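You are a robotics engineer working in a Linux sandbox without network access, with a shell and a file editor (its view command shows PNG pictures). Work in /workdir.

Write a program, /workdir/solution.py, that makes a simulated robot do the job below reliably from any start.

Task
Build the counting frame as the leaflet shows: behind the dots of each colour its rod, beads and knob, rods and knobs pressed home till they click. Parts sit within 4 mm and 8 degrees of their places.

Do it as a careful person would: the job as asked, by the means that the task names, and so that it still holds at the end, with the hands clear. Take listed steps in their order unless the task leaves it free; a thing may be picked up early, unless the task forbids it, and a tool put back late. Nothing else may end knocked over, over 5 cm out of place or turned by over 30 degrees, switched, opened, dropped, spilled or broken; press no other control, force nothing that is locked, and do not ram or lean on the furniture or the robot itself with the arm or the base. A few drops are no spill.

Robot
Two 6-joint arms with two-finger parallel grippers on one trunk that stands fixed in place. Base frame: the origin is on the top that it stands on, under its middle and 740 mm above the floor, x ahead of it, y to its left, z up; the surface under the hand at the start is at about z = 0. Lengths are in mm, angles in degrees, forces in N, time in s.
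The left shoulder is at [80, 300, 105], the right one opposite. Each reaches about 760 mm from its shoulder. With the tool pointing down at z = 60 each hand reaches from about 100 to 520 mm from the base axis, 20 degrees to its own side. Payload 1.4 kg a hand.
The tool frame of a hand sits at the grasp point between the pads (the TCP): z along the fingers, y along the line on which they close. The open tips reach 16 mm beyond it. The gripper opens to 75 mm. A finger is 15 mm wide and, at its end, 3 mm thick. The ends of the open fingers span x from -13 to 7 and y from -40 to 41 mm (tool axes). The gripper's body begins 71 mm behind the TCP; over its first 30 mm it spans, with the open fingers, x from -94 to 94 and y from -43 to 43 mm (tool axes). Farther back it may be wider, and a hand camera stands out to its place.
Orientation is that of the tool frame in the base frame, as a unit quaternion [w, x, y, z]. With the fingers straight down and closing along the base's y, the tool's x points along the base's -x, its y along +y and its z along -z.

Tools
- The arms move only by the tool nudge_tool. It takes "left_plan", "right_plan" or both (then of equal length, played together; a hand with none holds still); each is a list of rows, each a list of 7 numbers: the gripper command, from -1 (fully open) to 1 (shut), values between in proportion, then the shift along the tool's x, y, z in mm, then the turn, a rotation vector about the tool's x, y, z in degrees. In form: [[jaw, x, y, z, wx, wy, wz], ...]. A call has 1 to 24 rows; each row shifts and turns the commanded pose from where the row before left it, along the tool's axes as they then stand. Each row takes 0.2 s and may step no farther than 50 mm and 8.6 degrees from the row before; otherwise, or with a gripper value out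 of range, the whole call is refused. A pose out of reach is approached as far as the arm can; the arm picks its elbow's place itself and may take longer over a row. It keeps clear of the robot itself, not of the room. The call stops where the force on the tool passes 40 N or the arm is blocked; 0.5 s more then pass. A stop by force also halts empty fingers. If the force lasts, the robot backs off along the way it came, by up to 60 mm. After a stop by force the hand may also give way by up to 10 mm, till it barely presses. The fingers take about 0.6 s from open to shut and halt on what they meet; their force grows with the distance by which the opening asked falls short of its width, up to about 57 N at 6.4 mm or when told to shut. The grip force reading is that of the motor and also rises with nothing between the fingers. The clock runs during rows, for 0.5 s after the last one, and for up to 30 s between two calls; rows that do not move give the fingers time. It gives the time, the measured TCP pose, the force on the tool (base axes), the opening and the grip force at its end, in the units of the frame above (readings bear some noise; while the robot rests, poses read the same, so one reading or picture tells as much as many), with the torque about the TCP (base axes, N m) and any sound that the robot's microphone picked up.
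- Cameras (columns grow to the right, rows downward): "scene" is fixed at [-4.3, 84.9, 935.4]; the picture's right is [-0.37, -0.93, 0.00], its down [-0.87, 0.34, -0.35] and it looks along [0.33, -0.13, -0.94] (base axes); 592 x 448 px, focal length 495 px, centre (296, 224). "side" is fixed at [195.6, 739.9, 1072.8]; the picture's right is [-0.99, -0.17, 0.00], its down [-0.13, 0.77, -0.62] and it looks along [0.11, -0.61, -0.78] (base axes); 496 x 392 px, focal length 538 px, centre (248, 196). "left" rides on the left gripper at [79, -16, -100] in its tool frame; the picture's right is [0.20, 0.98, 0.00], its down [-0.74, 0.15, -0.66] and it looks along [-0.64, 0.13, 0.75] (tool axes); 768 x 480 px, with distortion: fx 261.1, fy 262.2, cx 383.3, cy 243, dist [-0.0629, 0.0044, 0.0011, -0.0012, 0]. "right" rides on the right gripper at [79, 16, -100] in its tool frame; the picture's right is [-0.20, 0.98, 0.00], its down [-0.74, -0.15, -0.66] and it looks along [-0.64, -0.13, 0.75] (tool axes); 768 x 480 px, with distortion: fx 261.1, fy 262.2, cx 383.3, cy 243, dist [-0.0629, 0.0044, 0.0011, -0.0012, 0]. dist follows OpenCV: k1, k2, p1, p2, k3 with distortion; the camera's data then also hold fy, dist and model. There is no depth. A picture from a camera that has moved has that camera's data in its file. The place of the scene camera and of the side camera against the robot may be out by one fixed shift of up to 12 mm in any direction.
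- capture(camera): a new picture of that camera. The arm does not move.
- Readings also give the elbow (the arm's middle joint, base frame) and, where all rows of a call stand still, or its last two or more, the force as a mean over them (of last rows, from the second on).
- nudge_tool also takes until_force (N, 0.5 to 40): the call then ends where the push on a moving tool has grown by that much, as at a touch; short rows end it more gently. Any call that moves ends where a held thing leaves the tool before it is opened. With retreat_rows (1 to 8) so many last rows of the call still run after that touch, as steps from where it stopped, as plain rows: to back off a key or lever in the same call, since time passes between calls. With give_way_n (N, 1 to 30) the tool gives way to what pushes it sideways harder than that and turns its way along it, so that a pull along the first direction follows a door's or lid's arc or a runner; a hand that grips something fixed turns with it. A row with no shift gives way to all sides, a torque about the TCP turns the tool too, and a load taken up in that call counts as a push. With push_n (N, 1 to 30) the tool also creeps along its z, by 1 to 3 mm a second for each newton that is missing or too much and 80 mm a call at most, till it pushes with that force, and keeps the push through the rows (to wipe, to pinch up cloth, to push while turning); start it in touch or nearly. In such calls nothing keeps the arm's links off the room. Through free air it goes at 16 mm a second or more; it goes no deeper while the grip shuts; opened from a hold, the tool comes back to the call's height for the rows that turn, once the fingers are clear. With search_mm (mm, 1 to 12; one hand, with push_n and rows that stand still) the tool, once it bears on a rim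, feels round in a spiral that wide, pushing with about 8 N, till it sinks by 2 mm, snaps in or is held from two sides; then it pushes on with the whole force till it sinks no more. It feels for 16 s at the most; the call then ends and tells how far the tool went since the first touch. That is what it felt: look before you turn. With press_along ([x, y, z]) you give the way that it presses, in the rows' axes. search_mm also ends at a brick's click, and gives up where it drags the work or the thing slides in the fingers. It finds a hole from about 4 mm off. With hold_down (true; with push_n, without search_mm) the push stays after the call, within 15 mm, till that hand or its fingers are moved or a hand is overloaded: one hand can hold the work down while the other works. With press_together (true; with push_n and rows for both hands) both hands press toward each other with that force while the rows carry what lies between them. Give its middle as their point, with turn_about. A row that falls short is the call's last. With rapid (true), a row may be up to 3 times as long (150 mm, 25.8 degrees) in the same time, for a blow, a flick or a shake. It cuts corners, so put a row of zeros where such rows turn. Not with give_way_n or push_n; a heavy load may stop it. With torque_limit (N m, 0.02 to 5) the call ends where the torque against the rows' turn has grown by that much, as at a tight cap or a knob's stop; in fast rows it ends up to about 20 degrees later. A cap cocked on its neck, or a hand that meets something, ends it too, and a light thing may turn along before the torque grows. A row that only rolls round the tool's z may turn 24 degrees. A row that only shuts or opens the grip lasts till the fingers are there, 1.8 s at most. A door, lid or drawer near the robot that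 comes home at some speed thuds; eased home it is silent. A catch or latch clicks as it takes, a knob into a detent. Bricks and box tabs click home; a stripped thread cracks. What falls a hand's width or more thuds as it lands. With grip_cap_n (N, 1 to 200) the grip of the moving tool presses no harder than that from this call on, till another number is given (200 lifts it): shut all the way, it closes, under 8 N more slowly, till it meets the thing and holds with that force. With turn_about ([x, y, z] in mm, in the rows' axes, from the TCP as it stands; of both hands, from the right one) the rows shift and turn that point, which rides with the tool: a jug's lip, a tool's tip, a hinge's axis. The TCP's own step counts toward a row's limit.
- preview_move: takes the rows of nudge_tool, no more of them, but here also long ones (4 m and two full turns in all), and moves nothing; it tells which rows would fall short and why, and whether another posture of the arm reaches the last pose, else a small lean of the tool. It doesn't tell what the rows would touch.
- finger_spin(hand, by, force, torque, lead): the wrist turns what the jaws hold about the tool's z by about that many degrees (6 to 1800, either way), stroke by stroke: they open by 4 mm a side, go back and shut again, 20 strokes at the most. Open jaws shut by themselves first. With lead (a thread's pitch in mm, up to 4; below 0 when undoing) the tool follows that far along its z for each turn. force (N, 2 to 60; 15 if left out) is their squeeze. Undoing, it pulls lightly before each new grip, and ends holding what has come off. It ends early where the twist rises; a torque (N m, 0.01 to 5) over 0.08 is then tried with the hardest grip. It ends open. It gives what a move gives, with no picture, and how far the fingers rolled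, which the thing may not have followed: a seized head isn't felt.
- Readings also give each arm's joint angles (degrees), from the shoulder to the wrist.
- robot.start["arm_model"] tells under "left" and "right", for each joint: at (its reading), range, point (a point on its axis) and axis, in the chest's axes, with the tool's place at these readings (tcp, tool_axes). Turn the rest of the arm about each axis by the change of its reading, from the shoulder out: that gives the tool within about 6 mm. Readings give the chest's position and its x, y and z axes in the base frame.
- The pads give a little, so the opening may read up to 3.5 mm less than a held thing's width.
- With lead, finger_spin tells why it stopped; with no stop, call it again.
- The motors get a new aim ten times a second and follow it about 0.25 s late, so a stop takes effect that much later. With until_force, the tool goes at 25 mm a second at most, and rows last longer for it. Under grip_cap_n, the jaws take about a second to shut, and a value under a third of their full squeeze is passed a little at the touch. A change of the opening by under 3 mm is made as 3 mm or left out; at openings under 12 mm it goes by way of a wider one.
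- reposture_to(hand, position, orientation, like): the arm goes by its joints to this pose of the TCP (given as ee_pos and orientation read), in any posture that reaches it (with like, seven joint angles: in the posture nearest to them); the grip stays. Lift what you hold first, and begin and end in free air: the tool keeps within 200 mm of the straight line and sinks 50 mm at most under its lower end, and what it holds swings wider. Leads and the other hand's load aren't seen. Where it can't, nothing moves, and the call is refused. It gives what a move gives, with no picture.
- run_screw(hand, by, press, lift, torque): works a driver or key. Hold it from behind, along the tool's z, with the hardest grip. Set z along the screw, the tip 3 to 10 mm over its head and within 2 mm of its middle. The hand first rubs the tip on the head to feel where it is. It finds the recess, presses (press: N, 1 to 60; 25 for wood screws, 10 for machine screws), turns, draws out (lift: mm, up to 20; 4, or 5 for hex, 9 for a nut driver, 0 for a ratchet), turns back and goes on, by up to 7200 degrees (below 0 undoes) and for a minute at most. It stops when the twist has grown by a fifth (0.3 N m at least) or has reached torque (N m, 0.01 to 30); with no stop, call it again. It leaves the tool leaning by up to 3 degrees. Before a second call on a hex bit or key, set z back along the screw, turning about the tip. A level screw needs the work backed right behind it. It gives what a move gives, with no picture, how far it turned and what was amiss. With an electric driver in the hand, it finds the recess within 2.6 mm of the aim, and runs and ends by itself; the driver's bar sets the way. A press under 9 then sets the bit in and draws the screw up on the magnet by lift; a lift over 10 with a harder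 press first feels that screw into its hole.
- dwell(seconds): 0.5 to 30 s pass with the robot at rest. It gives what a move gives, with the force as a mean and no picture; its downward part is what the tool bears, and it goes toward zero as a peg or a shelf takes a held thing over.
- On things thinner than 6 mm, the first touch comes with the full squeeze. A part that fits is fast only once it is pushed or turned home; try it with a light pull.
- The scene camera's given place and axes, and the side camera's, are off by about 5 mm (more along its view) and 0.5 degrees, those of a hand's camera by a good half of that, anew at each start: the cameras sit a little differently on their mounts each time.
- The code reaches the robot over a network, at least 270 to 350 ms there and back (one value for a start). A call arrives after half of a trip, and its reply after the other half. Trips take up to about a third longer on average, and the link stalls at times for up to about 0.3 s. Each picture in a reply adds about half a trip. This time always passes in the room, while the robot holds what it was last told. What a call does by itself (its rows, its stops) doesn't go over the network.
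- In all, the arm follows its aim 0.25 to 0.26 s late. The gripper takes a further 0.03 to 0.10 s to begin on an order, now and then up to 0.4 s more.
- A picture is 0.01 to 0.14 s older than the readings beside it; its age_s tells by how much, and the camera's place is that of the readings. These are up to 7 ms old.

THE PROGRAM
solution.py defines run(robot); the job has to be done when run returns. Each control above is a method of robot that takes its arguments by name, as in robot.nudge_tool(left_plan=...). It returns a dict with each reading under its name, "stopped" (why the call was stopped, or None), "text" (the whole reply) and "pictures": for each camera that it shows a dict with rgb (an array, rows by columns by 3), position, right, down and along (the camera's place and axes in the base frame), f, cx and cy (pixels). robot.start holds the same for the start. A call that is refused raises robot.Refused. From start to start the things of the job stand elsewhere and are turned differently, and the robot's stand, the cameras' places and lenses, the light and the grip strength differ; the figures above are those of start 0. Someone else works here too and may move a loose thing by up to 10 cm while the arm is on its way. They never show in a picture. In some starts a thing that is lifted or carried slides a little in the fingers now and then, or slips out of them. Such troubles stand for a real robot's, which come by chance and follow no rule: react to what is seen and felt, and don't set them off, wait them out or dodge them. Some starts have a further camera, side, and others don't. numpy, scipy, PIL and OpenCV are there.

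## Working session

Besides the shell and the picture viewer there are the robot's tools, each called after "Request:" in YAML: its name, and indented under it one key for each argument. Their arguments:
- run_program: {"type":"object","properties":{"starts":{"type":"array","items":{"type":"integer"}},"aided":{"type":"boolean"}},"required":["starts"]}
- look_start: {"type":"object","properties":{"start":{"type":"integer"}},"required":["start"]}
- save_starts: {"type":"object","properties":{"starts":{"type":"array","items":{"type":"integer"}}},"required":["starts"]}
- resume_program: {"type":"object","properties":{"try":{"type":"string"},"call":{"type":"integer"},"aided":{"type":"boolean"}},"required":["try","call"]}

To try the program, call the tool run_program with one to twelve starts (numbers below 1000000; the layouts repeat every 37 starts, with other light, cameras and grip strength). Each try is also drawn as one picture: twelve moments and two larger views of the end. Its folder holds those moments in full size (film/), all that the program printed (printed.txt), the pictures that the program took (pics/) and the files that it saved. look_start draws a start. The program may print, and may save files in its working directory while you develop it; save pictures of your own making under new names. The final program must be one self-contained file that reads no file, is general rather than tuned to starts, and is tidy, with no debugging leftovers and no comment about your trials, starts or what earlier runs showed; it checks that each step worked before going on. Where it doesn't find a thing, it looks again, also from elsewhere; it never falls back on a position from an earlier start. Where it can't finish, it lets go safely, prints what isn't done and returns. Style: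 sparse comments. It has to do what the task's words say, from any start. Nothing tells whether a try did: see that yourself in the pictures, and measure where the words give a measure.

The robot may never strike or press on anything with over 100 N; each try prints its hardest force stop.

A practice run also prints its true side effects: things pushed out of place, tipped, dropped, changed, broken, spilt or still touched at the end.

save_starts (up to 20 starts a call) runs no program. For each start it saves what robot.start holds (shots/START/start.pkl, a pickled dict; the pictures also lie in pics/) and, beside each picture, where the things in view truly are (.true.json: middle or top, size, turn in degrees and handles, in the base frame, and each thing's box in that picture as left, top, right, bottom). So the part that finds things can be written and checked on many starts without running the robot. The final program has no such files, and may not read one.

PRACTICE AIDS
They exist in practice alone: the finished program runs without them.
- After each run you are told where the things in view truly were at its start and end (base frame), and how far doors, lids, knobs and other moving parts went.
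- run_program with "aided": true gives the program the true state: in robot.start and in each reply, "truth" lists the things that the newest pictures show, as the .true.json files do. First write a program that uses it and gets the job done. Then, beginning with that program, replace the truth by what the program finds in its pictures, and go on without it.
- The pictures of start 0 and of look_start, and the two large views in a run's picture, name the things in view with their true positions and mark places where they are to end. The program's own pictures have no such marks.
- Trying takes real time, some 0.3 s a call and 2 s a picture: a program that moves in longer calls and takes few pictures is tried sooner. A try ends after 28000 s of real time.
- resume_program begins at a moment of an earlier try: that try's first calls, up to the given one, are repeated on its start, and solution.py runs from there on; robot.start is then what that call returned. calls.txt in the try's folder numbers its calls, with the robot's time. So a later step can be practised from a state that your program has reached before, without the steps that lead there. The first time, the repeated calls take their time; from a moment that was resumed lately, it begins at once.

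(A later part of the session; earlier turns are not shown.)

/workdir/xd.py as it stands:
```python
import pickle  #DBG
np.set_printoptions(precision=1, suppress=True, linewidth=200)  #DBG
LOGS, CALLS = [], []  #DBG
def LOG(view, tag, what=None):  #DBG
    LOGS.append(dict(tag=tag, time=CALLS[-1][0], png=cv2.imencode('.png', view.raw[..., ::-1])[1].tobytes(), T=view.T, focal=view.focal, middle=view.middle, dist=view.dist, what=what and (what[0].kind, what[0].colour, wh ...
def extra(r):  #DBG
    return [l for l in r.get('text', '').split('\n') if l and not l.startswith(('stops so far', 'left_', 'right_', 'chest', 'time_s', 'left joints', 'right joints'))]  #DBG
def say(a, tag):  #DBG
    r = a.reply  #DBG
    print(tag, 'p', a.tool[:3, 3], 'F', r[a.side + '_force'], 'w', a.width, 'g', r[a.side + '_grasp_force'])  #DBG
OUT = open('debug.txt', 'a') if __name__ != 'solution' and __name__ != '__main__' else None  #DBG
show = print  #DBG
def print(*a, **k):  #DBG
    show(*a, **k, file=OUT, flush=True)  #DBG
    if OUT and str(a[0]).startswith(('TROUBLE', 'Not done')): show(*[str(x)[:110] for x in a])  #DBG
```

```bash
cd /workdir && ls && cat mk.sh && wc -l p*.py xd.py dbg.py e1.py && cat p1_geom.py
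```

```text
ana.py
cal.pkl
cal1.py
cal2.py
dbg.py
e.py
e1.py
explib.py
fing.py
kin.py
kin0.py
mk.sh
mont.py
o0.txt
o1.txt
p1_geom.py
p2_vision.py
p3_arm.py
p4_room.py
p5_job.py
p6_work.py
pics
rect.py
runs
shots
solution.py
start0
t1.py
t2.py
t3.py
t4.py
t5.py
t6.py
t7.py
t8.py
tr.py
v
vis0.py
xd.py
xl.py
cd /workdir; cat p1_geom.py xd.py p2_vision.py p3_arm.py p4_room.py p5_job.py p6_work.py "$@" > solution.py; python3 -c "import solution"
  158 p1_geom.py
  456 p2_vision.py
  216 p3_arm.py
  129 p4_room.py
  210 p5_job.py
  248 p6_work.py
   15 xd.py
   34 dbg.py
   71 e1.py
 1537 total
import contextlib
import copy
import functools
import itertools

import cv2
import numpy as np
from scipy.optimize import least_squares
from scipy.sparse.csgraph import dijkstra
from scipy.spatial.distance import cdist
from scipy.spatial.transform import Rotation

inv = np.linalg.inv
norm = np.linalg.norm
UP = np.array([0.0, 0.0, 1.0])
DOWNWARD = np.diag([-1.0, 1.0, -1.0])


# ---------------------------------------------------------------- geometry

def unit(v):
    return v / np.maximum(norm(v, axis=-1, keepdims=True), 1e-9)


def ramp(x, a, b):
    return np.clip((x - a) / (b - a), 0, 1)


def turn(axis, degrees):
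    a = np.radians(degrees)
    R = np.zeros(np.shape(a) + (3, 3))
    i, j = (axis + 1) % 3, (axis + 2) % 3
    R[..., axis, axis] = 1
    R[..., i, i] = R[..., j, j] = np.cos(a)
    R[..., j, i] = np.sin(a)
    R[..., i, j] = -np.sin(a)
    return R


def rotation(vector):
    return Rotation.from_rotvec(vector, degrees=True).as_matrix()


def rotvec(R):
    return Rotation.from_matrix(R).as_rotvec(degrees=True)


def pose(p, R=np.eye(3)):
    p = np.asarray(p, float)
    T = np.zeros(np.broadcast_shapes(p.shape[:-1], R.shape[:-2]) + (4, 4))
    T[..., :3, :3] = R
    T[..., :3, 3] = p
    T[..., 3, 3] = 1
    return T


def twist(T):
    return np.r_[T[:3, 3], rotvec(T[:3, :3])]


def apply(T, P):
    return np.asarray(P, float) @ T[:3, :3].T + T[:3, 3]


def shifted(T, by):
    return pose(T[..., :3, 3] + by, T[..., :3, :3])


def align(a, b):
    """The smallest rotation that takes direction a to direction b."""
    c = np.cross(a, b)
    return rotation(unit(c) * np.degrees(np.arctan2(norm(c), a @ b)))


def angle(a, b):
    return np.degrees(np.arctan2(norm(np.cross(a, b)), a @ b))


def heading(v):
    return np.degrees(np.arctan2(v[..., 1], v[..., 0]))


def attitude(yaw, tilt):
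    """Tool axes with level jaws, the fingers tilted from straight down toward the yaw."""
    return turn(2, yaw) @ turn(1, -np.asarray(tilt, float)) @ DOWNWARD


class Kinematics:
    """Closed-form model of one arm. Joints: heading, shoulder, elbow, wrist pitch, wrist lean, roll."""
    LOW = np.array([-145.0, -88, 22, -88, -88, -118])
    HIGH = np.array([145.0, 118, 175, 88, 88, 118])

    def __init__(self, model, chest):
        T, points = np.eye(4), []
        for at, to, p, axis in zip(model["at"], (0, 0, 0, 90, 90, 90, 0), model["point"], model["axis"]):
            points.append(apply(T, p) + chest)
            R = rotation(unit(np.array(axis, float)) * (to - at))
            T = T @ pose(p - R @ p, R)
        foot, shoulder, _, elbow, wrist, lean, roll = points
        self.shoulder = shoulder - [foot[0], shoulder[1], 0]
        self.foot = foot * [1, 1, 0]
        centre = np.array([roll[0], foot[1], lean[2]])
        self.links = np.array([elbow - shoulder, wrist - elbow, centre - wrist]) * [1, 0, 1]
        self.centre = DOWNWARD @ (centre - apply(T, model["tcp"]) - chest) * [1, 0, 1]

    def chain(self, q):
        """Tool pose, the places of shoulder, elbow, wrist and wrist centre, and the wrist's axes."""
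        q = np.asarray(q, float)
        Z = turn(2, q[..., 0])
        points = [self.foot + Z @ self.shoulder]
        for link, pitch in zip(self.links, np.moveaxis(np.cumsum(q[..., 1:4], -1) - [0, 90, 180], -1, 0)):
            wrist = Z @ turn(1, pitch)
            points.append(points[-1] + wrist @ link)
        R = wrist @ turn(0, q[..., 4]) @ turn(2, q[..., 5]) @ DOWNWARD
        return pose(points[-1] - R @ self.centre, R), np.stack(points, -2), wrist

    def forward(self, q):
        return self.chain(q)[0]

    def inverse(self, T):
        """Joints for a tool pose; nan where the arm is too short."""
        R = T[..., :3, :3]
        centre = T[..., :3, 3] + R @ self.centre - self.foot
        yaw = heading(centre)
        back = turn(2, -yaw)
        M = back @ R @ DOWNWARD
        pitch = np.degrees(np.arctan2(M[..., 0, 2], M[..., 2, 2]))
        lean = np.degrees(np.arcsin(np.clip(-M[..., 1, 2], -1, 1)))
        roll = np.degrees(np.arctan2(M[..., 1, 0], M[..., 1, 1]))
        w = (back @ centre[..., None])[..., 0] - turn(1, pitch) @ self.links[2] - self.shoulder
        a, b = norm(self.links[:2], axis=1)
        d = np.hypot(w[..., 0], w[..., 2])
        with np.errstate(invalid="ignore", divide="ignore"):
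            upper = np.arctan2(w[..., 0], w[..., 2]) - np.arccos((a * a + d * d - b * b) / (2 * a * d))
            fore = upper + np.arccos((d * d - a * a - b * b) / (2 * a * b))
        rest = np.degrees(np.arctan2(self.links[:2, 0], self.links[:2, 2]))
        q2, q23 = np.degrees(upper) - rest[0], np.degrees(fore) - rest[1] + 90
        return np.stack([yaw, q2, q23 - q2, pitch + 180 - q23, lean, roll], -1)

    def room(self, q):
        """Degrees to the nearest joint limit, or to where the wrist would pass over the arm's foot."""
        ahead = self.chain(q * [0, 1, 1, 1, 1, 1])[1][..., 3:, 0] - self.foot[0]
        return np.nan_to_num(np.concatenate([q - self.LOW, self.HIGH - q, (ahead - 45) / 3], -1), nan=-99).min(-1)

    def loads(self, q):
        """Gravity's torque on each joint (N m)."""
        T, P, wrist = self.chain(q)
        middles = np.concatenate([(P[..., :3, :] + P[..., 1:, :]) / 2, (T @ [-42, 0, -120, 1])[..., None, :3]], -2)
        weights = np.array([1.5, 1.0, 0.45, 0.9])[:, None] * UP * -0.0098
        out = np.zeros(np.shape(q))
        for j in range(4):
            moment = np.cross(middles[..., j:, :] - P[..., j, None, :], weights[j:]).sum(-2)
            out[..., j + 1] = (moment * wrist[..., int(j < 3)]).sum(-1)
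        return out

    def jacobian(self, q, point):
        """Millimetres per degree of each joint, of a point given in the tool's frame."""
        return (self.forward(q + 0.01 * np.eye(6)) - self.forward(q))[:, :3] @ np.r_[point, 1] * 100
```

```bash
cd /workdir && cat p2_vision.py
```

```text
# ---------------------------------------------------------------- the parts (mm)

COLOURS = ("red", "yellow", "green", "blue")
BASE_HALF, BASE_TOP = np.array([145.0, 55.0]), 36.0
HOLE_RADIUS, HOLE_DEPTH = 6.3, 17.7
DOT_RADIUS, DOT_STEP, DOT_ROW = 4.7, 13.2, -37.0
ROD_RADIUS, PEG_RADIUS, PEG_LENGTH = 6.0, 4.0, 11.0
BEAD_RADIUS, BEAD_CORE, BEAD_HEIGHT, BORE_RADIUS = 22.5, 7.0, 34.0, 8.0
KNOB_RADIUS = 14.6
TRAY_FLOOR, RACK_FLOOR, RACK_TOP = 5.0, 9.0, 35.0


def socket(colour):
    return np.array([70.0 * COLOURS.index(colour) - 105, 7, BASE_TOP])


def beads_for(colour):
    return COLOURS.index(colour) + 1


def rod_length(colour):
    return 22 + BEAD_HEIGHT * beads_for(colour) + PEG_LENGTH


def dots(colour):
    n = beads_for(colour)
    return np.array([[socket(colour)[0] + (i - (n - 1) / 2) * DOT_STEP, DOT_ROW, BASE_TOP] for i in range(n)])


def lattice(*axes):
    """All combinations of values; each axis is given as (reach, step)."""
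    values = [np.arange(-round(reach / step), round(reach / step) + 1) * step for reach, step in axes]
    return np.array(list(itertools.product(*values)), float)


def spokes(n):
    a = np.arange(n) * 2 * np.pi / n
    return np.stack([np.cos(a), np.sin(a), 0 * a], 1)


# An outline is a list of (kind of pixel inside, points, outward normals), as seen from an eye.

def disc_outline(kind, centre, radius, n):
    return [(kind, centre + radius * spokes(n), spokes(n))]


def round_outline(kind, eye, centre, radius, half_height, core=0.0, n=60):
    sight = centre - eye
    across = spokes(n) @ align(UP, unit(sight)).T
    axes = np.array([radius - core, radius - core, half_height])
    lean = np.full((n, 1), radius / max(norm(sight), 2 * radius))
    for _ in range(3):
        N = across * np.sqrt(1 - lean ** 2) - unit(sight) * lean
        P = core * unit(N * [1, 1, 0]) + axes * unit(axes * N)
        lean = (P * N).sum(1, keepdims=True) / max(norm(sight), 2 * radius)
    return [(kind, centre + P, N)]


def bead_outline(colour, eye, centre=np.zeros(3)):
    return round_outline(colour, eye, centre, BEAD_RADIUS, BEAD_HEIGHT / 2, BEAD_CORE)


def knob_outline(colour, eye, centre=np.zeros(3)):
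    return round_outline(colour, eye, centre, KNOB_RADIUS, KNOB_RADIUS, n=48)


def tube_outline(kind, eye, foot, radius, low, high, ends, step=2.5):
    flat = (eye - foot) * [1, 1, 0]
    toward, s = unit(flat), min(radius / max(norm(flat), 1e-6), 1.0)
    heights = np.arange(low + 1.5, high - 1, step)[:, None] * UP
    out = []
    for side in (-1, 1):
        N = toward * s + side * np.sqrt(1 - s * s) * np.cross(UP, toward)
        out.append((kind, foot + radius * N + heights, np.tile(N, (len(heights), 1))))
    for z, way in ends:
        ring = spokes(12) @ turn(2, heading(toward)).T
        N = ring[(ring @ toward) * (1 if (eye[2] - foot[2] - z) * way < 0 else -1) > 0.4]
        out.append((kind, foot + z * UP + radius * N, N))
    return out


def peg_outline(colour, eye, top=np.zeros(3)):
    neck = top - PEG_LENGTH * UP
    arc = spokes(16)[np.arange(-3, 4)] @ turn(2, heading(eye - top)).T
    above = eye[2] > neck[2]
    rim = (colour, neck + PEG_RADIUS * arc, UP - arc) if above else (colour, neck + ROD_RADIUS * arc, UP + 0 * arc)
    return tube_outline("wood", eye, top, PEG_RADIUS, -PEG_LENGTH, -1, [(-1, 1)], 1.5) + [rim, rim]


def rod_outline(colour, eye, foot=np.zeros(3), low=0.0, high=None):
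    """A rod with its foot at this place, of whose shaft only the stretch from low to high shows."""
    length = rod_length(colour)
    return (tube_outline(colour, eye, foot, ROD_RADIUS, low, high or length - PEG_LENGTH, [(low, -1)] * 2)
            + peg_outline(colour, eye, foot + length * UP))


def board_outline(eye, open_holes):
    out = []
    for axis, side in itertools.product((0, 1), (-1, 1)):
        along = np.arange(5 - BASE_HALF[1 - axis], BASE_HALF[1 - axis] - 4, 4.0)
        P = np.zeros((len(along), 3))
        P[:, 1 - axis], P[:, axis] = along, side * BASE_HALF[axis]
        P[:, 2] = 0 if eye[axis] * side > BASE_HALF[axis] else BASE_TOP
        out.append(("wood", P, np.tile(side * np.eye(3)[axis], (len(P), 1))))
    for colour in COLOURS:
        if colour in open_holes:
            out += disc_outline("hole", socket(colour), HOLE_RADIUS, 16)
        for dot in dots(colour):
            out += disc_outline(colour, dot, DOT_RADIUS, 8)
    return out


# A finger, level by level: z, the x of its slanting back, its inner and its outer y from the pad.
FINGER = np.array([[14, -6, 0.6, 2.5], [0, -17, 0.2, 4.9], [-13.7, -27, 0.7, 7.3], [-43, -58, 3, 19.8],
                   [-55, -80, 3.5, 24.6], [-68, -94, 3.5, 24.6]])
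FINGER_FRONT = 7.0


def finger_at(z):
    return [np.interp(-z, -FINGER[:, 0], FINGER[:, i]) for i in (1, 2, 3)]


def finger_outline(width, eye):
    out = []
    z = np.arange(11.0, -44, -2)
    back, inner, outer = finger_at(z)
    for side in (-1, 1):
        way = np.tile([0.0, side, 0], (len(z), 1))
        out.append(("dark", np.c_[0 * z + FINGER_FRONT, side * (width / 2 + outer), z], way))
        out.append(("dark", np.c_[back, side * (width / 2 + inner), z][z > -30], -way[z > -30]))
        out.append(("dark", np.tile([FINGER_FRONT, side * (width / 2 + 1.4), 13.7], (4, 1)), np.tile(UP, (4, 1))))
    return out


def hand_hulls(width):
    hulls = [np.array(list(itertools.product((-94, 7), (-62, 62), (-62, -99))), float)]
    for side, i in itertools.product((-1, 1), range(len(FINGER) - 1)):
        hulls.append(np.array([[x, side * (width / 2 + y), z] for z, back, inner, outer in FINGER[i:i + 2]
                               for x in (back, FINGER_FRONT) for y in (inner, outer)]))
    return hulls


def string(a, b, radius, step):
    """Balls (x, y, z, radius) in a row from a to b."""
    a, b = np.asarray(a, float), np.asarray(b, float)
    P = np.linspace(a, b, 2 + int(norm(b - a) / step))
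    return np.c_[P, np.full(len(P), radius)]


def moved(T, balls):
    return np.c_[apply(T, balls[:, :3]), balls[:, 3]]


@functools.lru_cache(None)
def hand_balls(width, camera):
    balls, camera = [], np.array(camera)
    for side, z in itertools.product((-1, 1), np.arange(13.0, -66, -8.5)):
        back, inner, outer = finger_at(z)
        r, y = (outer - inner) / 2, side * (width + inner + outer) / 2
        balls.append(string([back + r, y, z], [FINGER_FRONT - r, y, z], r, 9 + r))
    for y, z in itertools.product(np.linspace(-37, 37, 6), (-72, -90)):
        balls.append(string([-86, y, z], [-1, y, z], 10, 16))
    return np.vstack(balls + [string([-45, 0, -110], [-45, 0, -200], 33, 25),
                              string([-10, 0, -135], camera + [10, 0, -14], 12, 16), [[*camera + [10, 0, -12], 25]]])


class Part:
    """A rod, bead or knob. T is the pose of a rod's foot, or of the middle of a bead or knob."""
    RADIUS = {"rod": ROD_RADIUS, "bead": BEAD_RADIUS, "knob": KNOB_RADIUS}
    BELOW = {"rod": 0.0, "bead": BEAD_HEIGHT / 2, "knob": KNOB_RADIUS}

    def __init__(self, kind, colour, T=np.eye(4)):
        self.kind, self.colour, self.T = kind, colour, T
        self.name, self.radius, self.below = colour + " " + kind, self.RADIUS[kind], self.BELOW[kind]

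    @property
    def place(self):
        return self.T[:3, 3]

    def at(self, T):
        return Part(self.kind, self.colour, T)

    def outline(self, eye):
        return {"rod": rod_outline, "bead": bead_outline, "knob": knob_outline}[self.kind](self.colour, eye)

    def balls(self):
        if self.kind == "rod":
            return moved(self.T, string(5 * UP, (rod_length(self.colour) - 5) * UP, ROD_RADIUS + 0.5, 8))
        return np.array([[*self.place, self.radius]])

    def hull(self, eye):
        return apply(self.T, np.vstack([P for _, P, _ in self.outline(apply(inv(self.T), eye))]))


# ---------------------------------------------------------------- pictures

CELL = 3.0
GROUND = np.stack(np.meshgrid(np.arange(20, 620, CELL), np.arange(-800, 560, CELL), [0.0], indexing="ij"), -1)[:, :, 0]


class Fit:
    """A fitted pose, in the camera's frame (X) and the base frame (T), and how many outline points bear it out."""

    def __init__(self, X, T, information, seen, found):
        self.X, self.T, self.information, self.seen, self.found = X, T, information, seen.sum(), found.sum()
        self.share, self.shown = self.found / max(self.seen, 1), seen.mean()


class View:
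    """A picture, its pixels sorted into kinds, and outlines fitted to it."""

    def __init__(self, picture):
        self.focal = np.array([picture["f"], picture.get("fy", picture["f"])])
        self.middle = np.array([picture["cx"], picture["cy"]]) - 0.5
        self.dist = np.array(picture.get("dist", np.zeros(5)), float)
        axes = np.c_[picture["right"], picture["down"], picture["along"]]
        self.T = pose(picture["position"], Rotation.from_matrix(axes).as_matrix())
        self.raw = picture["rgb"]  #DBG
        self.rgb = cv2.GaussianBlur(np.asarray(picture["rgb"], np.float32), (0, 0), 0.6)
        log, value = np.log(self.rgb + 8), self.rgb.max(2)
        r, b = log[..., 0] - log[..., 1], log[..., 2] - log[..., 1]
        self.chroma = np.dstack([r, b])
        maps = {"red": ramp(r, 0.5, 0.8) * ramp(b, -0.75, -0.55),
                "yellow": ramp(-b, 0.7, 1.0) * ramp(r, -0.15, 0) * ramp(-r, -0.7, -0.5),
                "green": ramp(-r, 0.25, 0.5) * ramp(-b, 0.1, 0.3),
                "blue": ramp(b - r, 0.05, 0.5) * ramp(b, -0.05, 0.12),
                "dark": 1.5 * np.log(160 / np.clip(value, 30, 160)),
                "hole": 1 - ramp(value / cv2.medianBlur(value.astype(np.uint8), 61).clip(1), 0.5, 0.8)}
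        maps["wood"] = ramp(r - b, 0.28, 0.42) * ramp(r, 0.03, 0.11) * (1 - maps["red"]) * (1 - maps["yellow"])
        self.maps = {kind: m.astype(np.float32) for kind, m in maps.items()}
        self.shape, self.soft = value.shape, {}
        self.clear = np.ones(self.shape, np.float32)

    def pixel(self, P):
        z = np.maximum(P[..., 2], 1e-3)
        x, y = P[..., 0] / z, P[..., 1] / z
        k1, k2, p1, p2, _ = self.dist
        r2 = np.minimum(x * x + y * y, 9)
        gain = 1 + k1 * r2 + k2 * r2 * r2
        u = x * gain + 2 * p1 * x * y + p2 * (r2 + 2 * x * x)
        v = y * gain + p1 * (r2 + 2 * y * y) + 2 * p2 * x * y
        return np.clip(np.stack([u, v], -1) * self.focal + self.middle, -3000, 3000)

    def project(self, points):
        return self.pixel(apply(inv(self.T), points))

    @staticmethod
    def sample(image, uv):
        uv = np.asarray(uv, np.float32)
        flat = uv.reshape(-1, uv.shape[-2], 2)
        return cv2.remap(image, flat, None, cv2.INTER_LINEAR).reshape(uv.shape[:-1] + image.shape[2:])

    def ground(self, image, z):
        """The image as a map of the table, for things at this height."""
        return self.sample(image, self.project(GROUND + z * UP))

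    def hide(self, hulls, margin=2):
        """Leave out the pixels that these convex things (points in the base frame) cover."""
        mask = np.ones(self.shape, np.uint8)
        for P in hulls:
            P = apply(inv(self.T), P)
            P = P[P[:, 2] > 5]
            if len(P) > 2:
                cv2.fillConvexPoly(mask, cv2.convexHull(np.rint(self.pixel(P)).astype(np.int32)), 0)
        view = copy.copy(self)
        view.clear = self.clear * cv2.erode(mask, np.ones((2 * margin + 1,) * 2))
        return view

    def whole(self):
        view = copy.copy(self)
        view.clear = np.ones_like(self.clear)
        return view

    def without(self, parts):
        return self.hide([part.hull(self.T[:3, 3]) for part in parts])

    def edges(self, kind, P, N, reach):
        """How far outward the true edge lies from each outline point, and how a shift of the point moves it."""
        uv = self.pixel(P)
        along = unit(self.pixel(P + 0.1 * unit(np.cross(N, P))) - uv)
        out = along[:, ::-1] * [1, -1]
        slope = np.stack([((self.pixel(P + 0.01 * e) - uv) * out).sum(1) * 100 for e in np.eye(3)], 1)
        flip = np.sign((slope * N).sum(1))[:, None]
        out, slope = out * flip, slope * flip
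        steps, k = np.arange(-reach - 2.5, reach + 2.6, 0.5), 5
        inside = self.sample(self.maps[kind], uv[:, None] + steps[:, None] * out[:, None])
        total = np.cumsum(np.pad(inside, ((0, 0), (1, 0))), 1)
        i = np.arange(k, len(steps) - k)
        contrast = (total[:, i] - total[:, i - k] - total[:, i + k + 1] + total[:, i + 1]) / k
        best = np.argmax(contrast - 0.15 * abs(steps[i]) / reach, 1)
        offset, near = steps[i][best], np.arange(-2.5, 2.6, 0.5)
        for _ in range(2):
            spots = uv[:, None] + (offset[:, None] + near)[..., None] * out[:, None]
            colours = self.sample(self.rgb, spots) ** 2 / 128
            a, b = colours[:, :2].mean(1), colours[:, -2:].mean(1)
            noise = 9 * np.eye(3) + 0.02 * (a[:, :, None] * a[:, None] + b[:, :, None] * b[:, None])
            probe = np.linalg.solve(noise, (a - b)[..., None])[..., 0]
            mix = ((colours - b[:, None]) * probe[:, None]).sum(2) / np.maximum(((a - b) * probe).sum(1), 1e-3)[:, None]
            offset = offset + np.clip((np.clip(mix[:, 1:-1], -0.1, 1.1).mean(1) - 0.5) * 4.5, -1.5, 1.5)
        seen = (self.sample(self.clear, uv[:, None] + near[:, None] * out[:, None]).min(1) > 0.99) & (P[:, 2] > 20)
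        found = seen & (contrast.max(1) > 0.35) & (self.sample(self.clear, spots).min(1) > 0.99)
        return offset, slope, seen, found

    def fit(self, outline, T, spread, start=None, reaches=(6, 4, 2, 2), swell=0.02):
        """Lay outline(eye) on the picture's edges, beginning at the pose start, if one is given.

        spread is the doubt in the pose T (mm, degrees), swell that in how fat the thing looks (pixels)."""
        prior = np.diag(np.r_[spread, swell] ** -2.0)
        X0, X = inv(self.T) @ T, inv(self.T) @ (T if start is None else start)
        for reach in reaches:
            parts, rows = {}, []
            for kind, P, N in outline(inv(X)[:3, 3]):
                parts.setdefault(kind, []).append(np.c_[P, N])
            for kind, pieces in parts.items():
                P, N = np.hsplit(np.vstack(pieces), 2)
                if len(P):
                    offset, slope, seen, found = self.edges(kind, apply(X, P), N @ X[:3, :3].T, reach)
                    slope = slope @ X[:3, :3]
                    rows.append(np.c_[slope, np.radians(np.cross(P, slope)), np.ones(len(P)), offset, seen, found])
            rows = np.vstack(rows)
            J, (offset, seen, found) = rows[:, :7], rows[:, 7:].T
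            drift, x = np.r_[twist(inv(X0) @ X), 0], np.zeros(7)
            for k in range(8):
                weight = found / (1 + ((offset - J @ x) / max(0.8, reach * 0.85 ** k)) ** 2) ** 2
                information = J.T @ (J * weight[:, None])
                x = np.linalg.solve(information + prior, J.T @ (weight * offset) - prior @ drift)
            X = X @ pose(x[:3], rotation(x[3:6]))
        self.swell = x[6], np.sqrt(np.average((offset - J @ x) ** 2, weights=weight + 1e-9))  #DBG
        return Fit(X, self.T @ X, information[:6, :6], seen, found * (abs(offset - J @ x) < 1.3))

    def match(self, outline, poses, gap):
        """How well the outline matches at each of many poses near one another; gap is in pixels."""
        score, poses = np.zeros(len(poses)), inv(self.T) @ poses
        for kind, P, N in outline(inv(poses[len(poses) // 2])[:3, 3]):
            if len(P):
                if kind not in self.soft:
                    self.soft[kind] = cv2.GaussianBlur(self.maps[kind], (0, 0), 1.5)
                uv, beyond = (self.pixel(Q @ poses[:, :3, :3].transpose(0, 2, 1) + poses[:, None, :3, 3])
                              for Q in (P, P + 0.1 * N))
                a, b = (uv + d * unit(beyond - uv) for d in (-gap, gap))
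                step = np.tanh(self.sample(self.soft[kind], a) - self.sample(self.soft[kind], b))
                score += (step * self.sample(self.clear, a) * self.sample(self.clear, b)).sum(1)
        return score

    def best_of(self, outline, poses, gap=3.5):
        return poses[np.argmax(self.match(outline, poses, gap))]

    def swung(self, T, reach, step, roll=0):
        """The poses that T would have if the camera were turned by up to so many degrees."""
        swings = pose([0, 0, 0], rotation(lattice((reach, step), (reach, step), (roll, 3))))
        return self.T @ swings @ inv(self.T) @ T

    def search(self, outline, T, spread, guesses, tries):
        """The best of the fits that begin at the best few guesses, each well apart from the others."""
        score, fits = self.match(outline, guesses, 3.5), []
        spots = self.project(guesses[:, :3, 3])
        while len(fits) < tries and not any(fit.share > 0.9 for fit in fits):
            best = score.argmax()
            fits.append(self.fit(outline, T, spread, guesses[best], (8, 5, 3, 2, 2), 0.3))
            score[norm(spots - spots[best], axis=1) < 10] = -np.inf
        return max(fits, key=lambda fit: fit.found * fit.share)


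def flat(x, y, yaw):
    return pose(np.stack([x, y, 0 * np.asarray(x)], -1), turn(2, yaw))


def on_table(T):
    return flat(T[0, 3], T[1, 3], heading(T[:3, 0]))


def around(T, reach, step, swing=(0, 1)):
    """Poses on the level round T, and turned by up to the swing."""
    return T @ flat(*lattice((reach, step), (reach, step), swing).T)


def peaks(score, least, most):
    """Cells of the highest local peaks of a map."""
    cells = np.argwhere((score >= cv2.dilate(score, np.ones((9, 9)))) & (score > least))
    return [tuple(cell) for cell in sorted(cells, key=lambda cell: -score[tuple(cell)])[:most]]


def blur(image, mm):
    return cv2.GaussianBlur(image, (0, 0), mm / CELL)


def sight_racked(view, rod, lean=3.0):
    """Fit a rod that stands in the rack, where it can lean a little."""
    sunk = RACK_TOP - RACK_FLOOR
    T, G = rod.T @ pose(sunk * UP), lattice((10, 2), (10, 2), (lean, 3), (lean, 3))
    guesses = T @ pose(G[:, :3] * [1, 1, 0], turn(0, G[:, 2]) @ turn(1, G[:, 3]))
    outline = functools.partial(rod_outline, rod.colour, foot=-sunk * UP, low=sunk)
    fit = view.fit(outline, T, [8, 8, 1, lean, lean, 0.01], view.best_of(outline, guesses), swell=1)
    fit.T = fit.T @ pose(-sunk * UP)
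    return fit


def sight_loose(view, part, reach=10):
    if part.kind == "rod":
        return sight_racked(view, part, 1.4)
    start = view.best_of(part.outline, around(part.T, reach, 2))
    return view.fit(part.outline, part.T, [8, 8, 2, 0.3, 0.3, 0.01], start, (5, 3, 2), 0.15)


def spot_parts(view):
    """Loose parts in a picture, each with a rating of the sighting."""
    found = []
    for kind, colour in itertools.product(Part.RADIUS, COLOURS):
        part = Part(kind, colour)
        rest = RACK_FLOOR if kind == "rod" else TRAY_FLOOR + part.below
        heights = np.arange(RACK_TOP + 5, rod_length(colour) - 5, 9) if kind == "rod" else [rest]
        painted = np.mean([view.ground(view.maps[colour] * view.clear, z) for z in heights], 0)
        for cell in peaks(blur(painted, 0.6 * part.radius) - blur(painted, 1.5 * part.radius), 0.15, 7):
            T = pose(GROUND[cell] + rest * UP)
            sight = view.T[:3, 3] - T[:3, 3]
            if sight[2] > 0.4 * norm(sight):
                fit = sight_loose(view, part.at(T), 6)
                if fit.shown > 0.55 and fit.share > 0.66 and abs(fit.T[2, 3] - rest) < 7:
                    found.append((fit.share * fit.shown - norm(sight) / 4000, part.at(pose([*fit.T[:2, 3], rest]))))
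    return found


def spot_board(view):
    """Search a picture for the board. Returns the best fit, or None."""
    maps = {kind: blur(view.ground(view.maps[kind], BASE_TOP), 2) for kind in COLOURS + ("wood", "hole")}
    corners = lattice((140, 35), (50, 25), (0, 1))
    rim = corners[(abs(corners[:, :2]) == [140, 50]).any(1)]
    marks = [("wood", rim * [0.97, 0.92, 0], 2.0), ("wood", rim * [1.1, 1.28, 0], -2.0),
             ("hole", np.array([socket(colour) for colour in COLOURS]), 1.0)]
    marks += [(colour, dots(colour), 0.2 * beads_for(colour)) for colour in COLOURS]
    cells = np.argwhere(blur(maps["wood"], 12) > 0.3)
    best, yaws = np.zeros(GROUND.shape[:2], np.float32), np.zeros(GROUND.shape[:2])
    padded = {kind: np.pad(image, 70) for kind, image in maps.items()}
    for yaw in np.arange(0, 360, 2.0):
        score = 0
        for kind, P, weight in marks:
            offsets = np.rint(P @ turn(2, yaw).T / CELL).astype(int)[:, :2] + 70
            stride = [padded[kind].shape[1], 1]
            score = score + weight * padded[kind].take((offsets @ stride)[:, None] + cells @ stride).mean(0)
        better = tuple(cells[score > best[tuple(cells.T)]].T)
        yaws[better] = yaw
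        np.maximum.at(best, tuple(cells.T), score)
    fits = [view.fit(lambda eye: board_outline(eye, COLOURS), flat(*GROUND[cell][:2], yaws[cell]), [8, 8, 4, 1, 1, 3])
            for cell in peaks(best, 1.5, 3)]
    return max([fit for fit in fits if fit.found > 110 and fit.share > 0.5], key=lambda fit: fit.found, default=None)


def spot_wall(view, board):
    """The y of the wall on the right, where the table's colour ends."""
    chroma, clear = view.ground(view.chroma, 0), view.ground(view.clear, 0) > 0.99
    near = clear & (norm(GROUND - board[:3, 3], axis=2) < 220) & (view.ground(view.maps["wood"], 0) < 0.1)
    table = np.median(chroma[near], 0)
    bare = clear & (abs(blur(chroma, 3) - table) < [0.06, 0.15]).all(2)
    return GROUND[0, np.argmax(cv2.erode(bare.astype(np.uint8), np.ones((7, 1))).sum(0) > 15), 1]
```

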